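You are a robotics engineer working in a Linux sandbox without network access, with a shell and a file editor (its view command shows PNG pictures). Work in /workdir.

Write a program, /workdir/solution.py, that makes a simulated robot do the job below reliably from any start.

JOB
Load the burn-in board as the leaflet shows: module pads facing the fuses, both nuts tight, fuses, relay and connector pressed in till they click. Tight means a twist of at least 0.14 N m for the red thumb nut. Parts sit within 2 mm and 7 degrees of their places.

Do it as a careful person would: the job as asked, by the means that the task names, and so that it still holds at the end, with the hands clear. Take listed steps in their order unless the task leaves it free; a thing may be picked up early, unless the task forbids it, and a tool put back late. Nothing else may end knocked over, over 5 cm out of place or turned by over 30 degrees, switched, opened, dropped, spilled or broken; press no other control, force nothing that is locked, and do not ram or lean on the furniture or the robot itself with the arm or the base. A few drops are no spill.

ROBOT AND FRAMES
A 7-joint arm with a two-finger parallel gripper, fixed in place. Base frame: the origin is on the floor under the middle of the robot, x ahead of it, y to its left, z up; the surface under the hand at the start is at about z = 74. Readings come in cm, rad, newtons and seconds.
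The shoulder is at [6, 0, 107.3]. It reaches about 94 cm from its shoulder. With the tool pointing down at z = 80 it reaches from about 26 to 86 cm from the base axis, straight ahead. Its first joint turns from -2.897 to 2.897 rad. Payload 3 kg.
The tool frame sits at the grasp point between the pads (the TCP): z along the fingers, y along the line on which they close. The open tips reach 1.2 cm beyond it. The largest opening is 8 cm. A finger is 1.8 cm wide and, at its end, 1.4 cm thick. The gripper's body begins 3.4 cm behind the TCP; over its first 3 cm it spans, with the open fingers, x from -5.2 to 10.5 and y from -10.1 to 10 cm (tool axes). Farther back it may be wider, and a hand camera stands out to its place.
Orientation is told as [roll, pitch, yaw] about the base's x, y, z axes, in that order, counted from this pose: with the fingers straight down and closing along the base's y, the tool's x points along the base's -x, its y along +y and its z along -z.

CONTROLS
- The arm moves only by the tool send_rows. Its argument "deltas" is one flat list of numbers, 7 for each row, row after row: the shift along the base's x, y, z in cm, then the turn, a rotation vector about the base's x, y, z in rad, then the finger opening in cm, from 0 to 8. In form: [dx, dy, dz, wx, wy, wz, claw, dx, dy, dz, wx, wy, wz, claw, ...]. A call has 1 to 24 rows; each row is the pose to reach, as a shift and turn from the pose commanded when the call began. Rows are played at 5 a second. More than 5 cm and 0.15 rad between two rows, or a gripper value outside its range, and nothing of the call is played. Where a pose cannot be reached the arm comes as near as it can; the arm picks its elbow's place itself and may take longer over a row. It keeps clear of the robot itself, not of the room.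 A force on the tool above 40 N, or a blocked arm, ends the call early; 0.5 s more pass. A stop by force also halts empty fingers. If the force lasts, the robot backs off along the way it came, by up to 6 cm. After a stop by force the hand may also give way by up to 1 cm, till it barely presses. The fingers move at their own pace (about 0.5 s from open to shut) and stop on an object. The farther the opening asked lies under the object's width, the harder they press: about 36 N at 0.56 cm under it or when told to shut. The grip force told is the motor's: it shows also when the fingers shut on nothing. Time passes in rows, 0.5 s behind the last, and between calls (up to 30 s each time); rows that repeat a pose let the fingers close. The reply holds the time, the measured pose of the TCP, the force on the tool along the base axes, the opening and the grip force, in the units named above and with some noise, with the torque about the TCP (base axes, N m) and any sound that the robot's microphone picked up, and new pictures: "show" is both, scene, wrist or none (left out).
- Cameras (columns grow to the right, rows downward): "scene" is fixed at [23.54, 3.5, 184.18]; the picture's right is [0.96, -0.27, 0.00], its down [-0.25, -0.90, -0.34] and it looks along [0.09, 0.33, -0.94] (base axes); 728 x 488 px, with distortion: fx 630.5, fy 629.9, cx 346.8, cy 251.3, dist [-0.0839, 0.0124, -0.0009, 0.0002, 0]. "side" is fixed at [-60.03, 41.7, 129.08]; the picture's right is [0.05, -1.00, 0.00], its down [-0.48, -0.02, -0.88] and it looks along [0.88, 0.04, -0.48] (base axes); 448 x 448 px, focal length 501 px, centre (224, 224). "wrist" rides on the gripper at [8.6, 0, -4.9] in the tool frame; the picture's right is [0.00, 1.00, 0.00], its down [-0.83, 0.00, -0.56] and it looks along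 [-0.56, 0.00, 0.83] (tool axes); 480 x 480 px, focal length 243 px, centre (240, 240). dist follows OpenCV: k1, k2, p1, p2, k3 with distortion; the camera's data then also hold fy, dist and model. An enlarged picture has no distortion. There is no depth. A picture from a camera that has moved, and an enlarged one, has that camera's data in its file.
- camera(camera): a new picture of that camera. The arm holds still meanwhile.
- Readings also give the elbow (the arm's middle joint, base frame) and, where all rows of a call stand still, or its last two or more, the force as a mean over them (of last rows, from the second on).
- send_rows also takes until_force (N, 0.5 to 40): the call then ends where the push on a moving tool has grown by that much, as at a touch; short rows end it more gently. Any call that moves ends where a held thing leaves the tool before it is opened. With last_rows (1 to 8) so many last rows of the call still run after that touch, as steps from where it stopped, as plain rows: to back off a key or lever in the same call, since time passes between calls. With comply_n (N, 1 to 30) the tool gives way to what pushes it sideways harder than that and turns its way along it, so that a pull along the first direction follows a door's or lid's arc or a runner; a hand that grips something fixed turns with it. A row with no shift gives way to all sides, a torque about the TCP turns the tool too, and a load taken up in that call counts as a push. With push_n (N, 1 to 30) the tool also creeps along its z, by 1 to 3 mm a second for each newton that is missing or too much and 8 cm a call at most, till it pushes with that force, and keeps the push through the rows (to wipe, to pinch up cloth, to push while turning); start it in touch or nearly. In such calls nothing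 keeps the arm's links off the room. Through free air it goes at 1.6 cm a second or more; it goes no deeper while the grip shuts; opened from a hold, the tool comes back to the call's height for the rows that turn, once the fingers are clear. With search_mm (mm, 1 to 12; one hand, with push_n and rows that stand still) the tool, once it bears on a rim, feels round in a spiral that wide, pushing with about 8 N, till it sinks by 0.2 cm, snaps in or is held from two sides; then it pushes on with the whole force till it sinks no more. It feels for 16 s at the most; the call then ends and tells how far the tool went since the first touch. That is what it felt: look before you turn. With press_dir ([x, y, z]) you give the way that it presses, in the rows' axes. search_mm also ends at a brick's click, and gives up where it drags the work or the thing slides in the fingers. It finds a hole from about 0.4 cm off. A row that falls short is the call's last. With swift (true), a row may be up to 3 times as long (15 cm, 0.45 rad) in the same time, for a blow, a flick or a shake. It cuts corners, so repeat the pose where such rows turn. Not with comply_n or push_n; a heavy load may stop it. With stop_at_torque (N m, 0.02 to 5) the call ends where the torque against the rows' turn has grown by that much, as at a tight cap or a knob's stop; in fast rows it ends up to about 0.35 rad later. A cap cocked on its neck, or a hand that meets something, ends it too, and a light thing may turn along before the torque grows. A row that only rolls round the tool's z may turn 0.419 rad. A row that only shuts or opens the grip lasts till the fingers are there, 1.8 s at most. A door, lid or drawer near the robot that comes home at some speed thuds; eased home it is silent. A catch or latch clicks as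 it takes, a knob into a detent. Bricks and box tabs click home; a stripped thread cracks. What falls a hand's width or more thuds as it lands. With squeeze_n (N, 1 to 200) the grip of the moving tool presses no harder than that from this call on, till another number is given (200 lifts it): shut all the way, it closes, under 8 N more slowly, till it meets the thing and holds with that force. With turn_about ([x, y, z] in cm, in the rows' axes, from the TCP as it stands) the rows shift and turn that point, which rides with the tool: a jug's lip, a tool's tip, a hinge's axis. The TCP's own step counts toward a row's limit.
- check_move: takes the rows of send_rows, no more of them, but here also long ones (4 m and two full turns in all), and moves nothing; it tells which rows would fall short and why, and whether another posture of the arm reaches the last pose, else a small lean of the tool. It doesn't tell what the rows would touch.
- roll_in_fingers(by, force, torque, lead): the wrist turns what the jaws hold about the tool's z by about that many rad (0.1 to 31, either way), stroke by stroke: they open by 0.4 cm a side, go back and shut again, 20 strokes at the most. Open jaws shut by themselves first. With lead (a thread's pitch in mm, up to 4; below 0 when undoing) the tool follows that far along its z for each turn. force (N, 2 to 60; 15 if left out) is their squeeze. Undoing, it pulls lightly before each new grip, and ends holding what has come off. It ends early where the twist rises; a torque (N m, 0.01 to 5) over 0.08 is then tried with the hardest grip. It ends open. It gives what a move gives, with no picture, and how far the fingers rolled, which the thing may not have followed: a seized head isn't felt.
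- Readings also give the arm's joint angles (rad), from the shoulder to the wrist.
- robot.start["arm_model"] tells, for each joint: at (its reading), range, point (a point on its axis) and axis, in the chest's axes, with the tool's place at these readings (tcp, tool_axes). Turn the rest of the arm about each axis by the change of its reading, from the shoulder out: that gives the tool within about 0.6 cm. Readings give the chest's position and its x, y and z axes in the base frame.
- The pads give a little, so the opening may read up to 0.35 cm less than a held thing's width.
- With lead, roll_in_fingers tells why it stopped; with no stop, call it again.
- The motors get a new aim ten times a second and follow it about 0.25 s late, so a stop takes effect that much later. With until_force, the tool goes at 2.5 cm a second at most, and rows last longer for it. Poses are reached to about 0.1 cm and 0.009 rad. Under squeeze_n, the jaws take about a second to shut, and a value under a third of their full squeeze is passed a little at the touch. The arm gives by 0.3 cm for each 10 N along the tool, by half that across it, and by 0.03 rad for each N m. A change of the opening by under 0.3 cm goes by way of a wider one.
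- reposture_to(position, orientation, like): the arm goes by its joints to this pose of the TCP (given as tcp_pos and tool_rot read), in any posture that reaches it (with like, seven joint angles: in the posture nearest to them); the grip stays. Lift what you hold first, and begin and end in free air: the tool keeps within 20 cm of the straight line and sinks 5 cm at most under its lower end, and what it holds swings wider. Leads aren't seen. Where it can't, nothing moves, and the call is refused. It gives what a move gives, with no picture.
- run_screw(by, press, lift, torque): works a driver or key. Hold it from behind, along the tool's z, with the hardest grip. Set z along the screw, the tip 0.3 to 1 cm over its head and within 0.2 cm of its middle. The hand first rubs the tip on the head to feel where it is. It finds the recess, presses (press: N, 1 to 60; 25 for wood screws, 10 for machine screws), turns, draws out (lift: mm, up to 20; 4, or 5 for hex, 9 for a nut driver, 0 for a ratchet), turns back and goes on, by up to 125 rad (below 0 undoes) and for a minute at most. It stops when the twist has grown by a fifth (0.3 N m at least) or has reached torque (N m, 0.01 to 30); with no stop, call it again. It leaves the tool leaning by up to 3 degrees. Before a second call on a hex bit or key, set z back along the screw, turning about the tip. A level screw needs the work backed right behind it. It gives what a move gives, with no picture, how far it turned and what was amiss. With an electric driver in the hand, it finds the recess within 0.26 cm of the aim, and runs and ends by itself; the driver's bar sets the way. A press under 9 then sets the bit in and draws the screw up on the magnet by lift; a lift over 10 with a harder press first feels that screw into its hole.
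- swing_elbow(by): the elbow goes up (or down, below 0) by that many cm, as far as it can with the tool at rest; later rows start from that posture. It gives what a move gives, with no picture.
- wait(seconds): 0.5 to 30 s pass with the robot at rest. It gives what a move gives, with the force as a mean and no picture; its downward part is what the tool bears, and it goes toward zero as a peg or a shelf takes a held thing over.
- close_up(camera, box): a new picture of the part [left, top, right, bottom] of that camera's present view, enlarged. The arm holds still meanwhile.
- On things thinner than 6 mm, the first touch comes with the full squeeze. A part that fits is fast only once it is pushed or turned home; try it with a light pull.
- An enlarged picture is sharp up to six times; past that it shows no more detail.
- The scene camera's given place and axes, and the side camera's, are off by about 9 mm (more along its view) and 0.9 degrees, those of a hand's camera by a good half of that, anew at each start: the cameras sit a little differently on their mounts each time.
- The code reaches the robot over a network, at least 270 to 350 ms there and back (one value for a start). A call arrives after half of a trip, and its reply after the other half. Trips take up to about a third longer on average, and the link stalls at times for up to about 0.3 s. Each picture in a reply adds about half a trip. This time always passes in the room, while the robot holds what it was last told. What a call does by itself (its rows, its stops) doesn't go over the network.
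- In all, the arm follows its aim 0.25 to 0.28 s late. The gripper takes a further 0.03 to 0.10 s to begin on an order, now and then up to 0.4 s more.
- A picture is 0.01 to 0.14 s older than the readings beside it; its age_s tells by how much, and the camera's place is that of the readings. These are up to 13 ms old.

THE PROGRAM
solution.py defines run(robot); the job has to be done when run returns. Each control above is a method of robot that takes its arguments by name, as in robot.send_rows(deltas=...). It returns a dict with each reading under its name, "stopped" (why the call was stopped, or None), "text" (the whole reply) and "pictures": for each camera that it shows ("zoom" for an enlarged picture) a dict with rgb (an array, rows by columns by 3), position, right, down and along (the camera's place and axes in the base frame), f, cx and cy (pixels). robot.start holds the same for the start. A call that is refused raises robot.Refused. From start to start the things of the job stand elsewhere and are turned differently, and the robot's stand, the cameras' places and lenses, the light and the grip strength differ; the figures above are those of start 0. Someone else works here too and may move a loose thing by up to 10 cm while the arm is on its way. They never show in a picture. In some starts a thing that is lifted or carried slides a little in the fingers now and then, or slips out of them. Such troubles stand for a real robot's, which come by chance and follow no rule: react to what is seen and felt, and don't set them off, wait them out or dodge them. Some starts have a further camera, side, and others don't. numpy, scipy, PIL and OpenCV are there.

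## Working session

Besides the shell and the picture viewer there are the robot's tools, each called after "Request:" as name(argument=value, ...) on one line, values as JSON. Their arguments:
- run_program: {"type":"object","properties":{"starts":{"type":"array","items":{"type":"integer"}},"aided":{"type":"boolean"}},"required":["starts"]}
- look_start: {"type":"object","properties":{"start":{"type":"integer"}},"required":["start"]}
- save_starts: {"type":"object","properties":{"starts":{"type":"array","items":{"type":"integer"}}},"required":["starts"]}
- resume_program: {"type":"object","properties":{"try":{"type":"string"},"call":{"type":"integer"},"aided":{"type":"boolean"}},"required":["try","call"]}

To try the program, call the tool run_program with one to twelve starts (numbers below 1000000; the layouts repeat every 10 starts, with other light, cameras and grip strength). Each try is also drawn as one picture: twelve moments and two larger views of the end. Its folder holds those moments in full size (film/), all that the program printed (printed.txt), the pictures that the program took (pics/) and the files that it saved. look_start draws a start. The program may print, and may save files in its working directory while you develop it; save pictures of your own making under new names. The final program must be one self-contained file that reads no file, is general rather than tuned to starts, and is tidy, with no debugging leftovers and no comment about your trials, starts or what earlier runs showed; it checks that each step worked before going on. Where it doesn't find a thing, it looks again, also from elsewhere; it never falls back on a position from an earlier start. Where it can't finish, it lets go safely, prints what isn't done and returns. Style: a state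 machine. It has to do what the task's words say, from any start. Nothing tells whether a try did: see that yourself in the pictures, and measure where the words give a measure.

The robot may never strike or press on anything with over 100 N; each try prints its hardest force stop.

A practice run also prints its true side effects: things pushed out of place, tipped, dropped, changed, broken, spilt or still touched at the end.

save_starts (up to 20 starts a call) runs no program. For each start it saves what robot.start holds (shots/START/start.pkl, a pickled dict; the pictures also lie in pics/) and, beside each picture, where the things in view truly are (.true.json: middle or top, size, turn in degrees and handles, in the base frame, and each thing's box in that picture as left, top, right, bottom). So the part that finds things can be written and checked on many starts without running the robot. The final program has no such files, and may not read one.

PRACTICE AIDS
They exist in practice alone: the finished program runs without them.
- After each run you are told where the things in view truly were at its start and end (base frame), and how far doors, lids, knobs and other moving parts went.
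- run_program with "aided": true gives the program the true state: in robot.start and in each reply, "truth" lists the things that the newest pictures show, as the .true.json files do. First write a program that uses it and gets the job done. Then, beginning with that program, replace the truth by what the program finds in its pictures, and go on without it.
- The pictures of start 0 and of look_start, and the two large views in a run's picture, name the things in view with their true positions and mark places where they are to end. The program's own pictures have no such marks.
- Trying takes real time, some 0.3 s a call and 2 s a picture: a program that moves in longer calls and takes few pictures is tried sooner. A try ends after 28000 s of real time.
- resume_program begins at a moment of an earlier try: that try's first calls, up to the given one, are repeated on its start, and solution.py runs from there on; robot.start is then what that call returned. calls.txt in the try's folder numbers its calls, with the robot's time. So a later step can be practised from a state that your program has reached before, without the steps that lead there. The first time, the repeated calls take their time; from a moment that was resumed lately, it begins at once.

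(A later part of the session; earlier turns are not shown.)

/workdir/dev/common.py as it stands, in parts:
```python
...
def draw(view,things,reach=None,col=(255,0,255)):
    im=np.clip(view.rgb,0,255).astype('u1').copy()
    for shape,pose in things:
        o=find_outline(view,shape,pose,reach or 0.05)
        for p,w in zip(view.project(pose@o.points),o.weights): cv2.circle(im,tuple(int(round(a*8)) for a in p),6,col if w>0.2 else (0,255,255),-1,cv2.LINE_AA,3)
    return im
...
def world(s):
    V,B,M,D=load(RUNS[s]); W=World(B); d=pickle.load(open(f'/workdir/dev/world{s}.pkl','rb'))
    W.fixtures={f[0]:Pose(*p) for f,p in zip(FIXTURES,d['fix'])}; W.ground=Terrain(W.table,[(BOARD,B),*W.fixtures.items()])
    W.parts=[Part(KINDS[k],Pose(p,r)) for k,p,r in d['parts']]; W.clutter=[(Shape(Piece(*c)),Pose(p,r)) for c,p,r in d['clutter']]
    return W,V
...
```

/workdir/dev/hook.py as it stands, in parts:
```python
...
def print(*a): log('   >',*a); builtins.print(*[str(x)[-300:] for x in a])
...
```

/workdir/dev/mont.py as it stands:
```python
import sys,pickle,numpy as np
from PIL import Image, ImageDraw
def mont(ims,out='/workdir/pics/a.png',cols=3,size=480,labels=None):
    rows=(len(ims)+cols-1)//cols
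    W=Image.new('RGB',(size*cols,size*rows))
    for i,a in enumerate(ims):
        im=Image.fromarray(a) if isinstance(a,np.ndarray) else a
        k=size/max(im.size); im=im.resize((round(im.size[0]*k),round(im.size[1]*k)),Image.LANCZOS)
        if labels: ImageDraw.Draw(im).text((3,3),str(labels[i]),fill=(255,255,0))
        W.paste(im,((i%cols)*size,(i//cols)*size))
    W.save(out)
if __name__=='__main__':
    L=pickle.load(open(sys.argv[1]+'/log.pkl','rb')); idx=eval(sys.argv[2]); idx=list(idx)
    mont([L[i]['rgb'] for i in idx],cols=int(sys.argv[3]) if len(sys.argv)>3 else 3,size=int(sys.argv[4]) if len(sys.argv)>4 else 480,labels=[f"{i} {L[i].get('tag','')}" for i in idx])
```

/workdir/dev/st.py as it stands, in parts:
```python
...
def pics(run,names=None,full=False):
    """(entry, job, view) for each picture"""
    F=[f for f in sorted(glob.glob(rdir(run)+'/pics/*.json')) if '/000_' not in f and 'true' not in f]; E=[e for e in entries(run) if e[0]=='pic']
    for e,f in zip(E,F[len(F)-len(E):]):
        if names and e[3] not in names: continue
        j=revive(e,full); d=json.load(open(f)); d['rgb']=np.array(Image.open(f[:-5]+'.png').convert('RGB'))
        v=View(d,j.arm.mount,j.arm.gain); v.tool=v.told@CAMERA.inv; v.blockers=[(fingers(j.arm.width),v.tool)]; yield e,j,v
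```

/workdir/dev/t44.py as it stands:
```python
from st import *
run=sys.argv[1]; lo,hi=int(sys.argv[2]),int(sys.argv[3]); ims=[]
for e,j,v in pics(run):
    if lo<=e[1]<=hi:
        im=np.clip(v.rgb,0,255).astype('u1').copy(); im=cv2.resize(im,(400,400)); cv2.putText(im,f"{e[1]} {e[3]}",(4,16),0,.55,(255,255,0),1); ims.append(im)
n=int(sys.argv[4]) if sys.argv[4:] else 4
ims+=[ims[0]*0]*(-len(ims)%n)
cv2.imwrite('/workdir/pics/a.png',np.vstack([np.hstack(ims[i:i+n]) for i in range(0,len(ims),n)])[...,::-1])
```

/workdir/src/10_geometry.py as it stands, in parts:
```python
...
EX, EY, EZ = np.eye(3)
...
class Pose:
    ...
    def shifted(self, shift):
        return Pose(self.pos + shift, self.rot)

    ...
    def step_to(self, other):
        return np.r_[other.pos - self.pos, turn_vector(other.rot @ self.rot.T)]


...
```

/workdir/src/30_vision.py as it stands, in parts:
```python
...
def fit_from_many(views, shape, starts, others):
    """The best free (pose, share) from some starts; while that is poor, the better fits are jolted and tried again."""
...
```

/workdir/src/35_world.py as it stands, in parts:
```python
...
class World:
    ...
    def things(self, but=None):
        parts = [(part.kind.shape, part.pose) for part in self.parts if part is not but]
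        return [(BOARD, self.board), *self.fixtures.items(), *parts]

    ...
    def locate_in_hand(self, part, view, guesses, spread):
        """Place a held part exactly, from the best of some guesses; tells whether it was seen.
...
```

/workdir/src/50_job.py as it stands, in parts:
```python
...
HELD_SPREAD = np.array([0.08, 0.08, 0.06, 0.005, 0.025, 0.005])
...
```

```bash
cd /workdir; grep -ho "passed its limit at [0-9]* N" runs/*/log.txt runs/*/calls.txt | sort | uniq -c; grep -l "passed its limit" runs/*/log.txt; cd dev; python3 t44.py 037_start44 78 104 3; cp ../pics/a.png ../pics/b.png; python3 t44.py 037_start47 594 617 3
```

```text
     10 passed its limit at 40 N
runs/013_start1/log.txt
runs/019_start38/log.txt
runs/023_start36/log.txt
runs/024_start40/log.txt
runs/026_start48/log.txt
runs/027_start48/log.txt
runs/037_start44/log.txt
```

View /workdir/pics/b.png

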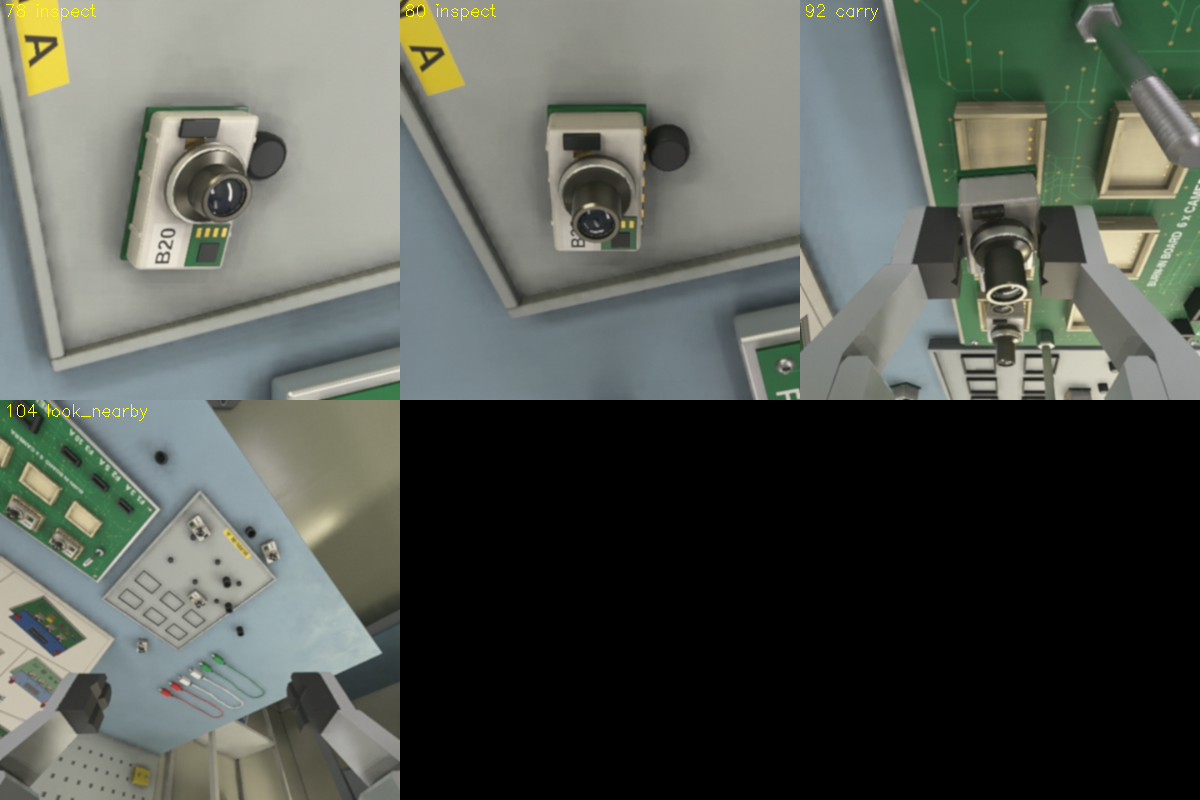

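View /workdir/pics/a.png

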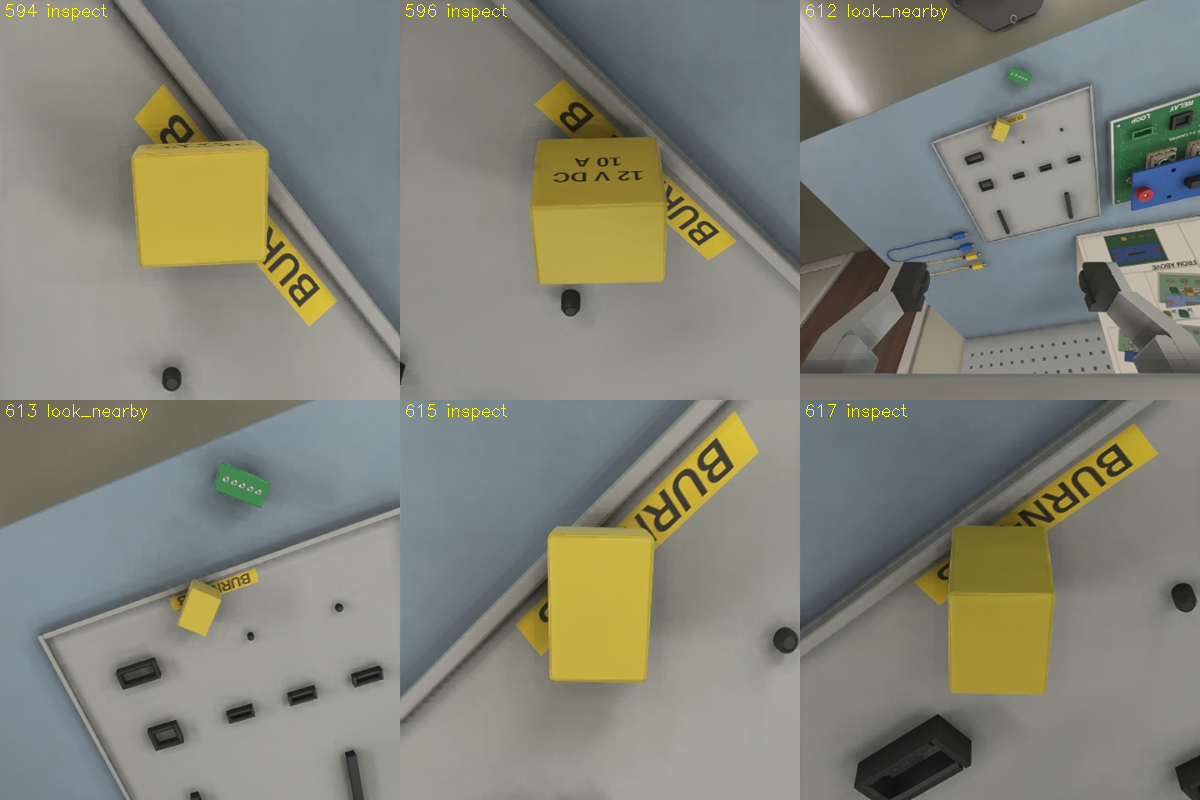

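```bash
cd /workdir/dev; cat st.py; sed -n 1,60p common.py
```

```text
from common import *
import json
from PIL import Image
exec(open('/workdir/dev/hook.py').read(),globals())
def rdir(run): return glob.glob(f'/workdir/runs/{run}*')[0]
def entries(run): return pickle.load(open(rdir(run)+'/states.pkl','rb'))
def revive(e,full=True):
    j=_loads(e[4])
    if j.world:
        for sh,_ in j.world.clutter: sh.round=False
    if j.world and 'table' not in j.world.__dict__: j.world.table=j.world.board.raised(-BOARD_HEIGHT)
    if j.world and full: j.world.ground=j.world.lay_ground(); j.replan()
    return j
def state(run,call,name=None): return revive([e for e in entries(run) if e[0]=='state' and e[1]==call and name in(None,e[3])][0])
def pics(run,names=None,full=False):
    """(entry, job, view) for each picture"""
    F=[f for f in sorted(glob.glob(rdir(run)+'/pics/*.json')) if '/000_' not in f and 'true' not in f]; E=[e for e in entries(run) if e[0]=='pic']
    for e,f in zip(E,F[len(F)-len(E):]):
        if names and e[3] not in names: continue
        j=revive(e,full); d=json.load(open(f)); d['rgb']=np.array(Image.open(f[:-5]+'.png').convert('RGB'))
        v=View(d,j.arm.mount,j.arm.gain); v.tool=v.told@CAMERA.inv; v.blockers=[(fingers(j.arm.width),v.tool)]; yield e,j,v
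import sys,pickle,glob,numpy as np,cv2
sys.path.insert(0,'/workdir/dev')
from mont import mont
for _f in sorted(glob.glob('/workdir/src/*.py')): exec(compile(open(_f).read(),_f,'exec'),globals())
np.set_printoptions(precision=3,suppress=True,linewidth=160)
def draw(view,things,reach=None,col=(255,0,255)):
    im=np.clip(view.rgb,0,255).astype('u1').copy()
    for shape,pose in things:
        o=find_outline(view,shape,pose,reach or 0.05)
        for p,w in zip(view.project(pose@o.points),o.weights): cv2.circle(im,tuple(int(round(a*8)) for a in p),6,col if w>0.2 else (0,255,255),-1,cv2.LINE_AA,3)
    return im
def pfit(views_poses,make,params,free,reaches=(0.3,0.2,0.1,0.07,0.05,0.05),freedom=LEVEL):
    """views_poses: list of [views,pose]; fits named params and poses"""
    params=dict(params); nf=len(freedom)
    for reach in reaches:
        shape=make(**params)
        O=[[find_outline(v,shape,p,reach) for v in vs] for vs,p in views_poses]
        w=np.concatenate([o.weights for os in O for o in os])
        def res(x):
            s=make(**{**params,**{k:params[k]+x[i] for i,k in enumerate(free)}}); out=[]
            for j,((vs,p),os) in enumerate(zip(views_poses,O)):
                q=p.nudged(x[len(free)+nf*j:len(free)+nf*j+nf]@freedom)
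                out+=[misfit(v,o._replace(points=s.on_edges(o.edges,o.fractions)),q) for v,o in zip(vs,os)]
            return np.concatenate(out)
        z=np.zeros(len(free)+nf*len(views_poses)); x=solve(res,w,reach/3,z,z); r=res(x)
        for i,k in enumerate(free): params[k]+=x[i]
        for j,vp in enumerate(views_poses): vp[1]=vp[1].nudged(x[len(free)+nf*j:len(free)+nf*j+nf]@freedom)
    print({k:round(float(params[k]),3) for k in free},'med',np.median(abs(r[w>.2])).round(4),'share',np.mean((abs(r)<.035)&(w>.2)).round(2),[(p.pos,round(heading(p.rot[:,0])/DEG,2)) for _,p in views_poses][:3])
    return params
import inspect
def defaults(f): return {k:v.default for k,v in inspect.signature(f).parameters.items()}

def load(run):
    D=pickle.load(open(glob.glob(f'/workdir/runs/{run}*/log.pkl')[0],'rb')); V=[]
    mount=Pose(*D['mount'])
    import json
    J=[json.load(open(f)) for f in sorted(glob.glob(f'/workdir/runs/{run}*/pics/*.json')) if '/000_' not in f]
    for c,j in zip(D['L'],J):
        if len(J)==len(D['L']): c['told']=(j['position'],Rotation.from_matrix(np.array([j['right'],j['down'],j['along']]).T).as_matrix())
        R=c['told'][1]; v=View(dict(rgb=c['rgb'],right=R[:,0],down=R[:,1],along=R[:,2],position=c['told'][0],f=c['f'],cx=c['c'][0]+.5,cy=c['c'][1]+.5),mount)
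        v.tag=c['tag']; v.tool=Pose(*c['tool']); v.width=c['width']; v.blockers=[(fingers(c['width']),v.tool)]; V.append(v)
    B=Pose(*D['board'])
    if run in RUNS.values():
        import os
        f=f'/workdir/dev/cal_{run}.pkl'
        if not os.path.exists(f):
            m,b=calibrate([v for v in V if v.tag=='cal'],B); pickle.dump((m.pos,m.rot,b.pos,b.rot),open(f,'wb'))
        a=pickle.load(open(f,'rb')); mount=Pose(*a[:2]); B=Pose(*a[2:])
        for v in V: v.pose=v.told@mount
        pl=Plan(V[0],B@(0,-1,-1.42),20,3); q=B.inv@pl.points; m=pl.seen&(np.abs(q[...,1]+1)>11)&(np.abs(q[...,1]+1)<17)&(np.abs(q[...,0])<14)
        g=TABLE_COLOUR/np.median(V[0].sample(V[0].project(pl.points))[m],0)
        for v in V: v.rgb=(v.rgb*g).astype('f4')
    return V,B,mount,D
RUNS={s:('009' if s in(2,3) else '010')+f'_start{s}' for s in range(10)}
def true_board(B):
    yaw=round(heading(B.rot[:,0])/(np.pi/4))*np.pi/4; R=turn(EZ*yaw); p=R@np.round(R.T@B.pos); return flat_pose(p[0],p[1],75.42,yaw)

def world(s):
    V,B,M,D=load(RUNS[s]); W=World(B); d=pickle.load(open(f'/workdir/dev/world{s}.pkl','rb'))
    W.fixtures={f[0]:Pose(*p) for f,p in zip(FIXTURES,d['fix'])}; W.ground=Terrain(W.table,[(BOARD,B),*W.fixtures.items()])
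```

```bash
cd /workdir/dev; cat > t50.py <<'EOF'
from st import *
run,call=sys.argv[1],int(sys.argv[2])
for e,j,v in pics(run,['carry']):
    if e[1]!=call: continue
    part=j.part; ims=[]
    for s in (0,.15,.3,.45,.6,.75,.9):
        part.pose=v.tool@j.held
        ok=j.world.locate_in_hand(part,v,[v.tool@j.held.shifted(EZ*s)],HELD_SPREAD); print(s,ok,round(part.share,2),part.snap)
        if s in(0,.45): ims.append(cv2.resize(draw(v,[(part.kind.shape,part.pose)],.08),(700,700)))
    pose,sh=fit_from_many([v],part.kind.shape,[v.tool@j.held.shifted(EZ*s) for s in(0,.3,.6)],j.world.things(but=part)); print(sh,(v.tool@j.held).step_to(pose)[:3]@v.tool.rot,(v.tool@j.held).step_to(pose)[3:]@v.tool.rot)
    ims[1]=cv2.resize(draw(v,[(part.kind.shape,pose)],.08),(700,700))
    cv2.imwrite('/workdir/pics/a.png',np.hstack(ims)[...,::-1])
EOF
python3 t50.py 037_start44 92
```

```text
0 False 0.32 1 0.28 [-0.07  0.01 -0.07] [ 0.001  0.01  -0.   ]
0.15 False 0.3 1 0.19 [-0.13 -0.02  0.06] [ 0.     0.014 -0.   ]
0.3 False 0.23 1 0.19 [-0.05 -0.03  0.24] [-0.     0.007 -0.   ]
0.45 False 0.21 1 0.20 [0.04 0.   0.47] [-0.     0.004  0.   ]
0.6 False 0.12 1 0.11 [0.05 0.01 0.62] [-0.    -0.004  0.   ]
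0.75 False 0.17 1 0.16 [ 0.03 -0.    0.76] [-0.     0.005  0.   ]
0.9 False 0.15 1 0.13 [-0.04  0.02  0.85] [-0.     0.006  0.   ]
0.6413793103448275 [ 0.052 -0.119 -0.106] [0.107 0.041 0.017]
```

View /workdir/pics/a.png

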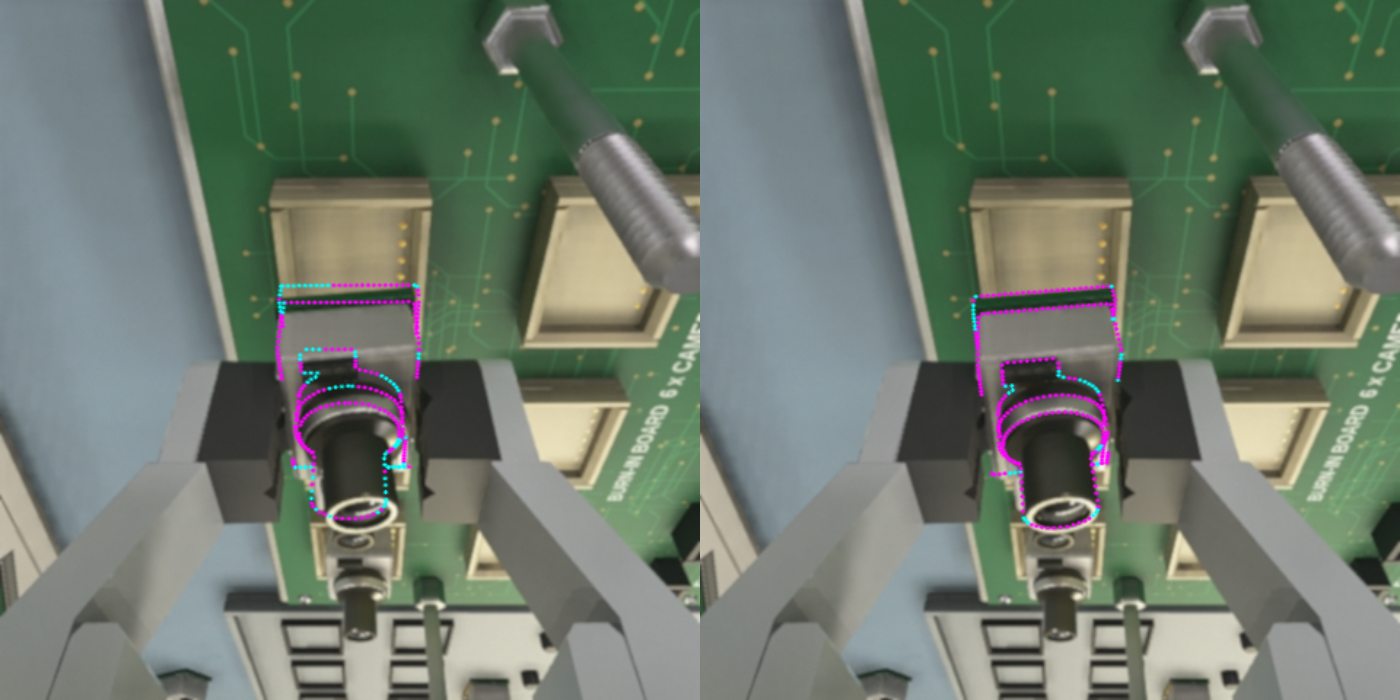

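```bash
cd /workdir; for f in $(grep -l "passed its limit" runs/*/log.txt); do echo $f; grep -B4 "passed its limit" $f | cut -c1-190; done; echo; grep -h -A7 "^== pick.*fuse" runs/03[1-7]*/log.txt | grep -E "until_force': 3|r1 \[0.0, 0.0, 0.0\]" | cut -c1-170
```

```text
runs/013_start1/log.txt
== choose @238 hood 3
   cpu 9.0
== inspect @238 hood 4
   239 t236 r6 [-15.57, -11.97, 0.8]  -> [-6.53, -4.72, 3.33] F [0.2, 0.4, 0.7] w 7.93 stopped in row 4: the force on the tool passed its limit at 40 N (the readings are from after the stop)
   SETBACK stopped in row 4: the force on the tool passed its limit at 40 N (the readings are from after the stop); the commanded pose is now the measured one
runs/019_start38/log.txt
   248 t461 r2 [0.07, -0.25, -0.5]  -> [-26.65, 8.9, 2.28] F [4.4, -6.9, 17.3] w 0.0  
   SETBACK the part has slipped out of the fingers
   > hood 3: the part has slipped out of the fingers
== recover @248 hood 3 w542
   249 t462 r6 [0.0, 0.0, 4.0] {'until_force': 10} -> [-26.56, 8.89, 2.33] F [-0.1, 0.7, -0.4] w 0.0 stopped in row 1: the force on the tool passed its limit at 40 N (the readings are from a
runs/023_start36/log.txt
== insert @259 module 5 w572
   260 t442 r3 [0.04, 0.04, -1.17] {'until_force': 5} -> err [-0.04, -0.15, 0.71] F [-0.6, -0.1, -1.1] w 2.13  
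   261 t444 r1 [0.03, 0.1, 0.0]  -> err [0.03, 0.03, 0.69] F [-0.1, -0.3, 0.5] w 2.13  
   262 t445 r5 [0.0, 0.0, -0.89] {'until_force': 5} -> err [0.1, 0.15, 0.34] F [-0.1, -0.3, 0.1] w 2.13 stopped in row 4: TOUCH 
   263 t447 r5 [0.0, 0.0, 0.0] {'push_n': 8, 'press_dir': [0, 0, -1], 'search_mm': 4} -> err [0.01, 0.02, 0.03] F [0.7, -2.6, 6.2] w 2.13 stopped in row 5: the force on the tool passed its l
runs/024_start40/log.txt
== lay_down @403 purple fuse w1174
   404 t808 r10 [8.23, -10.95, -0.02] yaw -0.7  -> [47.75, -14.38, 2.11] F [-0.2, -0.2, -0.4] w 1.77  
   405 t810 r4 [0.08, 0.2, -1.83] {'until_force': 3} -> [47.92, -13.98, 0.34] F [-0.0, -0.4, -0.4] w 1.77  
   406 t811 r1 [-0.06, -0.14, -0.04]  -> [47.86, -14.08, 0.37] F [0.8, 0.1, -0.2] w 1.77  
   407 t813 r11 [0.0, 0.0, -1.5] {'until_force': 2} -> [47.83, -14.11, -0.23] F [0.9, -0.1, -1.1] w 1.77 stopped in row 6: the force on the tool passed its limit at 40 N (the readings are fr
runs/026_start48/log.txt
   63 t103 wait {'seconds': 0.5} -> [-26.59, 9.19, 1.49] F [0.1, -0.4, -2.8] w 1.44 T [0.02, 0.17, 0.01]  
   64 pic 27
   TRUTH lifted 2.9 {'centre': [26.7, 61.4, 75.7], 'yaw': -150.0, 'tilt': 7} tool yaw 75.0
   65 t106 r2 [-0.04, 0.04, -0.54] {'until_force': 6} -> [-26.66, 9.17, 1.4] F [0.3, -1.8, -0.3] w 1.45 T [-0.07, -0.09, -0.09] stopped in row 2: TOUCH 
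   66 t108 r5 [0.0, 0.0, 0.0] {'push_n': 20, 'press_dir': [0, 0, -1]} -> [-26.66, 9.56, 0.96] F [0.8, -3.1, 12.8] w 1.37 T [0.01, 0.02, -0.03] stopped in row 5: the force on the tool passed 
runs/027_start48/log.txt
   78 t130 r4 [0.04, 0.47, 0.0] {'push_n': 6, 'press_dir': [0, 0, -1]} -> [-26.58, 8.78, 0.88] F [1.1, -6.9, 6.9] w 1.37 T [-0.03, 0.03, -0.01]  
   79 pic 31
   TRUTH rock 1 0 {'centre': [26.1, 61.4, 75.4], 'yaw': -154.0, 'tilt': 4} tool yaw 135.4
   80 t134 r4 [0.07, 0.44, -0.0] {'push_n': 6, 'press_dir': [0, 0, -1]} -> [-26.55, 9.28, 0.95] F [-0.7, -5.5, 5.7] w 1.42 T [0.13, -0.22, -0.02]  
   81 t135 r2 [0.04, 0.16, 0.0] {'push_n': 6, 'press_dir': [0, 0, -1]} -> [-26.51, 9.34, 0.98] F [-0.4, 1.4, 0.6] w 1.46 T [0.18, -0.23, 0.08] stopped in row 2: the force on the tool passed 
   82 t136 r3 [0.01, 0.32, 0.0] {'push_n': 6, 'press_dir': [0, 0, -1]} -> [-26.48, 9.46, 1.03] F [-0.3, 0.0, 0.3] w 1.47 T [0.07, -0.18, -0.06] stopped in row 2: the force on the tool passed
runs/037_start44/log.txt
   493 t890 r2 [-0.49, -0.9, -2.16]  -> [46.61, -6.29, 2.59] F [-0.1, 0.6, -0.4] w 2.59  
   494 t892 r2 [0.08, -0.01, -1.51]  -> [46.86, -6.27, 1.03] F [-0.5, 0.0, 1.5] w 2.59  
   495 t893 r2 [0.0, 0.0, -0.93] {'until_force': 4} -> [46.82, -6.41, 0.05] F [-0.4, -0.3, -0.5] w 2.59  
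   496 t894 r2 [0.0, 0.0, -0.3] {'until_force': 3} -> [46.93, -6.36, -0.2] F [0.2, -0.7, 0.8] w 2.59  
   497 t896 r1 [0.0, 0.0, 0.0]  -> [46.92, -6.38, -0.2] F [-0.9, -0.5, 3.6] w 1.78 stopped in row 1: the force on the tool passed its limit at 40 N (the readings are from after the stop) 
--
   544 t976 r2 [-0.54, -0.78, -2.18]  -> [47.0, -6.2, 2.63] F [-0.2, -0.5, 0.2] w 2.63  
   545 t977 r2 [-0.01, 0.0, -1.53]  -> [47.0, -6.06, 1.17] F [0.0, 0.7, -0.8] w 2.63  
   546 t978 r1 [-0.02, -0.09, -0.09]  -> [47.03, -6.21, 1.01] F [0.3, -0.0, 0.0] w 2.63  
   547 t979 r2 [0.0, 0.0, -0.91] {'until_force': 4} -> [46.92, -6.2, -0.0] F [-0.0, -0.6, -1.3] w 2.63  
   548 t981 r2 [0.0, 0.0, -0.25] {'until_force': 3} -> [47.01, -6.15, -0.18] F [0.8, -0.8, 0.9] w 2.63 stopped in row 2: the force on the tool passed its limit at 40 N (the readings are from

   458 t919 r2 [0.0, 0.0, -0.33] {'until_force': 3} -> [44.83, -5.06, -0.16] F [0.7, 0.2, -0.2] w 2.59  
   459 t920 r1 [0.0, 0.0, 0.0]  -> [44.78, -5.07, -0.16] F [0.2, -0.1, 0.1] w 1.8  
   492 t980 r2 [0.0, 0.0, -0.27] {'until_force': 3} -> [7.58, -13.52, -0.0] F [0.6, -0.6, 0.2] w 2.61  
   493 t981 r1 [0.0, 0.0, 0.0]  -> [7.58, -13.53, 0.01] F [-0.1, -0.1, -0.1] w 1.77  
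   510 t1015 r2 [0.0, 0.0, -0.3] {'until_force': 3} -> [47.01, -13.05, -0.24] F [-0.2, 0.4, 0.7] w 2.6 stopped in row 2: TOUCH 
   511 t1016 r1 [0.0, 0.0, 0.0]  -> [47.03, -13.05, -0.25] F [-0.0, -0.7, 2.0] w 1.77  
   542 t1068 r2 [0.0, 0.0, -0.4] {'until_force': 3} -> [15.74, -16.18, -0.02] F [0.3, -0.0, -0.6] w 2.57  
   543 t1070 r1 [0.0, 0.0, 0.0]  -> [15.74, -16.18, -0.02] F [0.2, -0.0, 0.1] w 1.8  
   559 t1094 r2 [0.0, 0.0, -0.38] {'until_force': 3} -> [47.05, -12.97, -0.24] F [-0.5, -0.1, 0.4] w 2.57  
   560 t1095 r1 [0.0, 0.0, 0.0]  -> [46.98, -12.91, -0.26] F [-0.2, -0.1, -0.1] w 1.79  
   433 t825 r2 [0.0, 0.0, -0.38] {'until_force': 3} -> [33.05, -16.45, -0.22] F [0.7, -0.1, 0.6] w 2.54 stopped in row 2: TOUCH 
   434 t827 r1 [0.0, 0.0, 0.0]  -> [33.05, -16.44, -0.22] F [0.4, 0.1, 0.0] w 1.79  
   468 t889 r3 [0.0, 0.0, -0.43] {'until_force': 3} -> [33.17, -4.19, 0.28] F [-0.4, 1.1, 0.8] w 2.58 stopped in row 3: TOUCH 
   469 t890 r1 [0.0, 0.0, 0.0]  -> [33.18, -4.19, 0.28] F [0.0, -0.2, -0.1] w 1.78  
   505 t951 r2 [0.0, 0.0, -0.37] {'until_force': 3} -> [15.78, -7.49, 0.77] F [-0.4, 1.3, 0.6] w 2.55  
   506 t952 r1 [0.0, 0.0, 0.0]  -> [15.8, -7.49, 0.79] F [-0.3, 0.1, 0.0] w 1.8  
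   522 t979 r2 [0.0, 0.0, -0.35] {'until_force': 3} -> [-5.69, -15.01, -0.21] F [0.2, -0.2, 0.1] w 2.59 stopped in row 2: TOUCH 
   523 t980 r1 [0.0, 0.0, 0.0]  -> [-5.69, -15.01, -0.21] F [0.1, 0.2, 0.2] w 1.79  
   475 t870 r2 [0.0, 0.0, -0.26] {'until_force': 3} -> [6.8, -13.28, -0.22] F [-0.2, 0.6, 0.0] w 2.59 stopped in row 2: TOUCH 
   476 t871 r1 [0.0, 0.0, 0.0]  -> [6.8, -13.28, -0.22] F [-0.2, 0.2, -0.0] w 1.78  
   507 t928 r2 [0.0, 0.0, -0.29] {'until_force': 3} -> [16.65, -0.19, 0.76] F [-0.4, 0.8, 0.6] w 3.16  
   508 t929 r1 [0.0, 0.0, 0.0]  -> [16.64, -0.19, 0.76] F [-0.1, -0.2, 0.1] w 0.0  
   521 t971 r2 [0.0, 0.0, -0.35] {'until_force': 3} -> [14.73, -1.9, 0.81] F [-0.4, 0.1, -0.7] w 2.65  
   522 t972 r1 [0.0, 0.0, 0.0]  -> [14.74, -1.9, 0.81] F [-0.3, 0.1, 0.1] w 1.81  
   536 t998 r2 [0.0, 0.0, -0.28] {'until_force': 3} -> [48.24, -12.19, 0.28] F [0.0, -0.6, 0.4] w 2.55  
   537 t999 r1 [0.0, 0.0, 0.0]  -> [48.23, -12.19, 0.26] F [-0.1, 0.1, 0.0] w 1.78  
   554 t1032 r2 [0.0, 0.0, -0.37] {'until_force': 3} -> [47.42, -13.43, -0.22] F [-0.5, 0.1, -0.8] w 2.59  
   555 t1033 r1 [0.0, 0.0, 0.0]  -> [47.41, -13.42, -0.22] F [0.1, 0.0, 0.2] w 1.77  
   587 t1090 r3 [0.0, 0.0, -0.4] {'until_force': 3} -> [27.03, -15.33, 0.53] F [0.7, -0.1, -0.6] w 2.88  
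   588 t1091 r1 [0.0, 0.0, 0.0]  -> [27.03, -15.33, 0.54] F [0.0, -0.3, -0.0] w 1.78  
   602 t1116 r2 [0.0, 0.0, -0.28] {'until_force': 3} -> [47.42, -13.54, -0.2] F [-0.4, -0.0, 0.3] w 2.62  
   603 t1117 r1 [0.0, 0.0, 0.0]  -> [47.41, -13.55, -0.2] F [-0.1, 0.1, 0.1] w 1.77  
   465 t882 r2 [0.0, 0.0, -0.37] {'until_force': 3} -> [22.33, -10.51, 0.47] F [1.1, -0.1, -0.2] w 2.52  
   466 t884 r1 [0.0, 0.0, 0.0]  -> [22.34, -10.52, 0.47] F [-0.1, 0.4, 0.4] w 1.78  
   481 t908 r2 [0.0, 0.0, -0.34] {'until_force': 3} -> [47.51, -1.09, -0.22] F [-0.2, -0.9, 2.6] w 2.58  
   482 t910 r1 [0.0, 0.0, 0.0]  -> [47.52, -1.08, -0.22] F [0.2, -0.2, 2.8] w 1.79  
   516 t968 r2 [0.0, 0.0, -0.37] {'until_force': 3} -> [36.55, -16.02, -0.04] F [0.9, -0.2, -0.5] w 2.64  
   517 t969 r1 [0.0, 0.0, 0.0]  -> [36.55, -16.02, -0.05] F [-0.2, 0.3, -0.1] w 1.8  
   533 t1002 r3 [0.0, 0.0, -0.43] {'until_force': 3} -> [47.56, -1.17, -0.17] F [0.8, -0.6, 0.6] w 2.59  
   534 t1004 r1 [0.0, 0.0, 0.0]  -> [47.55, -1.18, -0.17] F [0.2, 0.2, -0.3] w 1.78  
   566 t1057 r2 [0.0, 0.0, -0.28] {'until_force': 3} -> [36.37, -6.97, 0.32] F [0.1, 1.0, -0.3] w 2.52  
   567 t1059 r1 [0.0, 0.0, 0.0]  -> [36.36, -7.0, 0.3] F [0.3, -0.3, 1.8] w 1.82  
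   459 t793 r2 [0.0, 0.0, -0.32] {'until_force': 3} -> [10.27, -16.54, -0.25] F [-0.1, 0.1, 0.5] w 2.63  
   460 t794 r1 [0.0, 0.0, 0.0]  -> [10.28, -16.55, -0.25] F [0.1, -0.2, 0.2] w 1.78  
   494 t847 r2 [0.0, 0.0, -0.36] {'until_force': 3} -> [42.63, -14.38, -0.25] F [-0.3, 0.4, -0.7] w 2.55  
   495 t848 r1 [0.0, 0.0, 0.0]  -> [42.7, -14.32, -0.24] F [0.3, 0.3, 0.1] w 1.77  
   529 t901 r3 [0.0, 0.0, -0.4] {'until_force': 3} -> [29.95, -10.99, 0.25] F [0.2, -0.9, -0.1] w 2.57  
   530 t902 r1 [0.0, 0.0, 0.0]  -> [29.93, -10.99, 0.25] F [-0.2, 0.1, -0.0] w 1.8  
   546 t927 r2 [0.0, 0.0, -0.37] {'until_force': 3} -> [-39.24, -17.61, -0.21] F [-0.1, -0.4, -0.6] w 2.59  
   547 t929 r1 [0.0, 0.0, 0.0]  -> [-39.22, -17.61, -0.2] F [0.4, 0.1, 0.1] w 1.79  
   479 t862 r2 [0.0, 0.0, -0.26] {'until_force': 3} -> [38.45, -2.43, 0.31] F [0.6, 0.3, 0.6] w 2.63  
   480 t863 r1 [0.0, 0.0, 0.0]  -> [38.45, -2.43, 0.31] F [0.5, 0.2, 0.2] w 1.8  
   496 t894 r2 [0.0, 0.0, -0.3] {'until_force': 3} -> [46.93, -6.36, -0.2] F [0.2, -0.7, 0.8] w 2.59  
   497 t896 r1 [0.0, 0.0, 0.0]  -> [46.92, -6.38, -0.2] F [-0.9, -0.5, 3.6] w 1.78 stopped in row 1: the force on the tool passed its limit at 40 N (the readings are from
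   531 t953 r2 [0.0, 0.0, -0.34] {'until_force': 3} -> [17.16, -3.27, 0.29] F [-0.4, -0.2, 0.4] w 3.09 stopped in row 2: TOUCH 
   532 t954 r1 [0.0, 0.0, 0.0]  -> [17.15, -3.26, 0.29] F [0.3, -0.1, 1.1] w 2.19  
   548 t981 r2 [0.0, 0.0, -0.25] {'until_force': 3} -> [47.01, -6.15, -0.18] F [0.8, -0.8, 0.9] w 2.63 stopped in row 2: the force on the tool passed its limit at 40 N (t
   549 t982 r1 [0.0, 0.0, 0.0]  -> [47.02, -6.15, -0.18] F [-0.0, -0.0, -0.0] w 1.74  
   585 t1041 r2 [0.0, 0.0, -0.35] {'until_force': 3} -> [47.52, -11.19, -0.19] F [0.8, 0.1, 0.1] w 2.63  
   586 t1042 r1 [0.0, 0.0, 0.0]  -> [47.51, -11.19, -0.19] F [0.0, 0.2, 0.0] w 1.76  
   445 t785 r2 [0.0, 0.0, -0.36] {'until_force': 3} -> [18.74, -1.04, 0.35] F [0.4, -1.3, -0.3] w 2.56  
   446 t786 r1 [0.0, 0.0, 0.0]  -> [18.78, -1.01, 0.32] F [-0.2, 0.1, 0.3] w 1.78  
   460 t808 r2 [0.0, 0.0, -0.33] {'until_force': 3} -> [47.6, -8.17, -0.22] F [-0.3, -0.5, -0.3] w 2.54  
   461 t809 r1 [0.0, 0.0, 0.0]  -> [47.58, -8.15, -0.21] F [0.0, -0.2, 0.2] w 1.77  
   497 t862 r2 [0.0, 0.0, -0.39] {'until_force': 3} -> [18.49, -9.96, 0.36] F [-0.3, 0.3, 0.9] w 2.6  
   498 t863 r1 [0.0, 0.0, 0.0]  -> [18.49, -9.96, 0.37] F [-0.1, 0.3, -0.2] w 1.8  
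   514 t896 r2 [0.0, 0.0, -0.33] {'until_force': 3} -> [48.02, -7.09, -0.23] F [-0.7, -0.7, 0.2] w 2.62 stopped in row 2: TOUCH 
   515 t897 r1 [0.0, 0.0, 0.0]  -> [48.02, -7.09, -0.23] F [-0.2, -0.1, 0.4] w 1.75  
   551 t952 r2 [0.0, 0.0, -0.4] {'until_force': 3} -> [39.32, -5.53, 0.25] F [-0.3, -0.6, 0.7] w 2.6 stopped in row 2: TOUCH 
   552 t954 r1 [0.0, 0.0, 0.0]  -> [39.31, -5.54, 0.25] F [-0.1, -0.2, 1.8] w 1.78  
   566 t976 r2 [0.0, 0.0, -0.4] {'until_force': 3} -> [47.43, -8.07, -0.13] F [0.7, 0.1, -0.5] w 2.65  
   567 t977 r1 [0.0, 0.0, 0.0]  -> [47.43, -8.08, -0.13] F [-0.1, 0.2, 0.0] w 1.8  
```

```bash
cd /workdir; sed -n '1,3p;630,640p' runs/037_start47/calls.txt | cut -c1-250; cat dev/ed.py; cat dev/s.sh; cat dev/t48.py; cat dev/x_jam.py; nproc; free -g | head -2; df -h /workdir | tail -1; du -sh runs
```

```text
1 0.2 s camera
2 2.5 s send_rows
3 2.8 s camera
630 1073.1 s send_rows
631 1074.1 s send_rows
632 1075.2 s send_rows
633 1076.9 s send_rows
634 1078.8 s send_rows
635 1080.7 s send_rows
636 1082.5 s send_rows
637 1083.7 s send_rows
638 1085.5 s send_rows
639 1085.8 s close_up
640 1089.0 s send_rows
def sub(f,a,b,n=1):
    f='/workdir/src/'+f; s=open(f).read(); assert s.count(a)>=1,(f,a); open(f,'w').write(s.replace(a,b,n))
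def between(f,a,b,new):
    f='/workdir/src/'+f; s=open(f).read(); i=s.index(a); j=s.index(b,i) if b else len(s); open(f,'w').write(s[:i]+new+s[j:])
G,M,V,W,A,P,J='10_geometry.py 20_models.py 30_vision.py 35_world.py 40_arm.py 45_plan.py 50_job.py'.split()
#!/bin/bash
# s.sh RUN : summary
grep -E "^== (choose|recover|survey|look_|put_back|lay_down|work_loose|finish|follow|press_on)|SETBACK|REFUSED|Traceback|Error|missing|^   move|heard|swing_elbow|reposture|passed|out of reach" /workdir/runs/$1*/log.txt | sed "s/{'push_n': \([0-9]*\), 'press_dir': \[[^]]*\]/P\1/; s/\[0.0, 0.0, 0.0\]//; s/, /,/g; s/{'position.*'like'/like/; s/  */ /g; s/ tool \[.*//; s/ mount.*//" | cut -c1-${2:-150}
from st import *
import sys,copy
for run in sys.argv[1:]:
    L=[x for x in pics(run,('verify','carry','swing_upright')) if x[1].slot.name in('relay','connector') or 'fuse' in x[1].slot.name]
    B=L[-1][1].world.board
    for slot in STEPS[-5:]:
        k=[i for i,(e,j,v) in enumerate(L) if e[3]=='verify' and j.slot.name==slot.name]
        if not k: continue
        V=[]
        for e,j,v in L[k[-1]:]:
            v=copy.copy(v); v.blockers=list(v.blockers)
            b=fit([v],COVERED_BOARD,j.world.board,SLIDING,(0.3,0.15,0.1,0.07),[(p.kind.shape,p.pose) for p in j.world.parts if p.kind is not PLATE and (p.installed or p is j.part)])[0]
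            if j.held is not None: v.blockers.append((j.part.kind.shape,v.tool@j.held))
            v.pose=b.inv@v.pose; v.blockers=[(s,b.inv@p) for s,p in v.blockers]
            if v.shows(v.project(slot.pose@slot.kind.shape.middle),10): V.append(v)
        oth=[(COVERED_BOARD,Pose())]+[(s.kind.shape,s.pose) for s in STEPS[-5:] if STEPS.index(s)<STEPS.index(slot)]
        pose,share=fit(V,slot.kind.shape,slot.pose,FREE,others=oth); p2,s2=fit(V,slot.kind.shape,slot.pose,FREE[[2]],others=oth)
        print(run,slot.name,len(V),round(share,2),(pose@slot.kind.shape.middle-slot.pose@slot.kind.shape.middle).round(2),(slot.pose.step_to(pose)[3:]/DEG).round(1),'| z only',round(p2.pos[2]-slot.pose.pos[2],2),round(s2,2))
_choose,_plan=Job.choose,Job.plan
def choose(self):
    if not _S.get('jam'):
        _S['jam']=1; self.slot=STEPS[6]; self.move=None
        self.part=min(self.world.loose(HOOD),key=lambda p:np.linalg.norm(p.middle-(26.5,61.2,75.5))); return self.inspect
    _S['jam']=2; return _choose(self)
def plan(self,part,staging):
    if _S['jam']==1:
        self.replan(but=part); self.onward=self.lay_down; return self.planner.staging(part.kind,part.pose,self.arm.aim.rot[:,0])
    return _plan(self,part,staging)
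_over=Job.overloaded
def overloaded(self):
    r=_over(self)
    if _S['jam']==1: self.arm.look(self.arm.pose@(0,0,1.5),4)
    return r
Job.choose,Job.plan,Job.overloaded=choose,plan,overloaded
def STOP(job,name): return (_S.get('jam')==1 and name=='recover') or GIVEUP(job,name,each=2,early=4,total=9)
2
               total        used        free      shared  buff/cache   available
Mem:               3           0           3           0           0           3
/dev/vda        252G  2.0G   80G   3% /
517M	runs
```

```bash
cd /workdir; for f in runs/0[1-3]*/log.txt; do grep -B3 "SETBACK the part has slipped" $f | grep -E "^== |^   [0-9]+ t" | tail -n 8 | sed "s|^|$(basename $(dirname $f)) |" | cut -c1-190; done | grep -v work_loose | tail -50
```

```text
018_start28    286 t524 r3 [0.0, 0.0, 2.0]  -> [-26.54, 9.8, 2.62] F [0.4, -2.0, -2.8] w 1.45  
018_start28 == carry @286 hood 6 w689
018_start28    287 t527 r14 [32.71, -9.71, 4.75]  -> [-4.49, 3.38, 8.41] F [1.4, -0.3, -0.2] w 0.03 stopped in row 10: the held thing left the tool 
019_start38    377 t672 r1 [0.0, 0.0, 0.0]  -> [-24.46, 8.7, 1.26] F [-0.1, -0.0, 0.4] w 1.39  {'stops so far': '1, the hardest at 40 N'}
019_start38    378 t674 r3 [0.0, 0.0, 2.0]  -> [-24.53, 8.68, 2.5] F [0.1, 0.6, 0.9] w 0.0 stopped in row 3: the held thing left the tool {'stops so far': '1, the hardest at 40 N'}
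019_start38    560 t1006 r10 [0.12, -0.04, -0.92] {'until_force': 20} -> [11.45, 3.22, 7.09] F [0.2, -0.9, 3.6] w 0.01 stopped in row 8: TOUCH {'stops so far': '1, the hardest at 40 N'}
019_start38    561 t1008 r3 [0.0, 0.0, 0.6]  -> [11.44, 3.1, 7.36] F [0.4, 0.4, 0.8] w 0.01  {'stops so far': '1, the hardest at 40 N'}
019_start38    562 t1009 r3 [-0.66, -0.29, -0.4]  -> [10.82, 2.81, 7.04] F [-0.5, -0.9, 0.3] w 0.01  {'stops so far': '1, the hardest at 40 N'}
019_start38    590 t1052 r11 [0.23, -0.04, -1.0] {'until_force': 20} -> [10.98, 3.32, 7.07] F [-0.4, -0.9, 4.6] w 0.0 stopped in row 6: TOUCH {'stops so far': '1, the hardest at 40 N'}
019_start38    591 t1054 r3 [0.0, 0.0, 0.6]  -> [10.95, 3.13, 7.42] F [0.0, -1.1, -1.0] w 0.0  {'stops so far': '1, the hardest at 40 N'}
019_start38    592 t1055 r2 [-0.34, -0.3, -0.34]  -> [10.62, 2.88, 7.07] F [-0.2, -0.5, 0.2] w 0.0  {'stops so far': '1, the hardest at 40 N'}
022_start30 == carry @63 module 2 w149
022_start30    64 t124 r11 [19.36, -2.33, 2.53]  -> [-0.31, 5.51, 5.16] F [-0.7, 0.7, -0.5] w 2.07  
022_start30    65 t126 r4 [0.0, 0.0, -1.5] {'until_force': 5} -> [-0.26, 5.4, 3.81] F [0.2, 0.2, -0.5] w 0.93  
022_start30    126 t259 r9 [0.0, 0.0, 2.5] {'until_force': 6} -> [-0.45, 5.39, 7.24] F [-0.4, 0.2, -0.6] w 2.1  
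022_start30 == put_back @126 module 2 w348
022_start30    127 t262 r20 [-21.42, -10.51, -3.54] yaw -2.3  -> [-11.17, -11.99, 5.35] F [-1.6, -0.1, -0.8] w 0.0 stopped in row 12: the held thing left the tool 
025_start48    50 t86 r14 [-0.48, -0.23, 0.59] {'push_n': 8, 'press_dir': [0, 0, -1]} -> [-26.98, 9.09, 0.93] F [1.3, 3.8, 6.6] w 1.69 T [0.08, 0.08, 0.07]  
025_start48    51 t88 r3 [0.0, 0.0, 0.8]  -> [-26.9, 8.88, 1.4] F [-1.7, -3.7, 5.8] w 1.56 T [-0.3, 0.49, -0.23]  
025_start48    52 t89 r3 [0.49, 0.03, 0.95]  -> [-26.47, 8.97, 1.8] F [3.7, 1.0, 1.9] w 0.0 T [0.09, 0.32, 0.0] stopped in row 3: the held thing left the tool 
031_start41 == lay_down @619 connector w1940
031_start41    620 t1228 r20 [13.13, -9.17, 1.23] yaw 1.9  -> [31.63, -1.56, 4.67] F [1.2, -0.0, -0.3] w 2.91  
031_start41    621 t1232 r20 [14.59, -10.19, 0.0] yaw 2.2  -> [35.46, -4.26, 4.55] F [-0.7, 0.1, -0.1] w 0.0 Q [-1.5, 0.5, 0.8, 2.6, 0.5, -0.2, -1.9] stopped in row 7: the held thing left th
033_start43 == carry @64 module 2 w120
033_start43    65 t115 r14 [9.26, 22.26, 3.02] yaw 1.4  -> [-0.28, 5.53, 5.38] F [-0.4, -0.1, 0.1] w 0.02 stopped in row 14: the held thing left the tool 
033_start43    183 t319 r3 [0.0, 0.0, 2.0]  -> [-30.1, -18.21, 2.09] F [0.6, -0.2, -0.6] w 1.36  
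033_start43 == carry @183 hood 1 w338
033_start43    184 t322 r14 [23.87, 23.44, 5.38]  -> [-9.99, 1.1, 8.2] F [4.8, 1.4, -0.3] w 0.01 stopped in row 11: the held thing left the tool 
033_start43    641 t1178 wait {'seconds': 0.5} -> [37.26, -12.88, 3.27] F [-0.1, 0.2, -0.2] w 2.57  
033_start43 == carry @641 relay w1862
033_start43    642 t1181 r9 [-33.66, 7.31, 2.71] yaw -0.9  -> [9.29, -7.15, 5.48] F [-1.0, 0.3, -1.4] w 0.0 stopped in row 8: the held thing left the tool 
037_start47    66 t105 r3 [0.0, 0.0, 2.0]  -> [-18.78, -1.57, 2.78] F [0.3, 0.9, -0.7] w 2.08  
037_start47 == carry @66 module 2 w130
037_start47    67 t108 r16 [18.35, 6.94, 2.6] yaw -1.5  -> [-10.18, -11.06, 5.05] F [0.9, -0.8, 0.2] w 0.0 stopped in row 9: the held thing left the tool 
```

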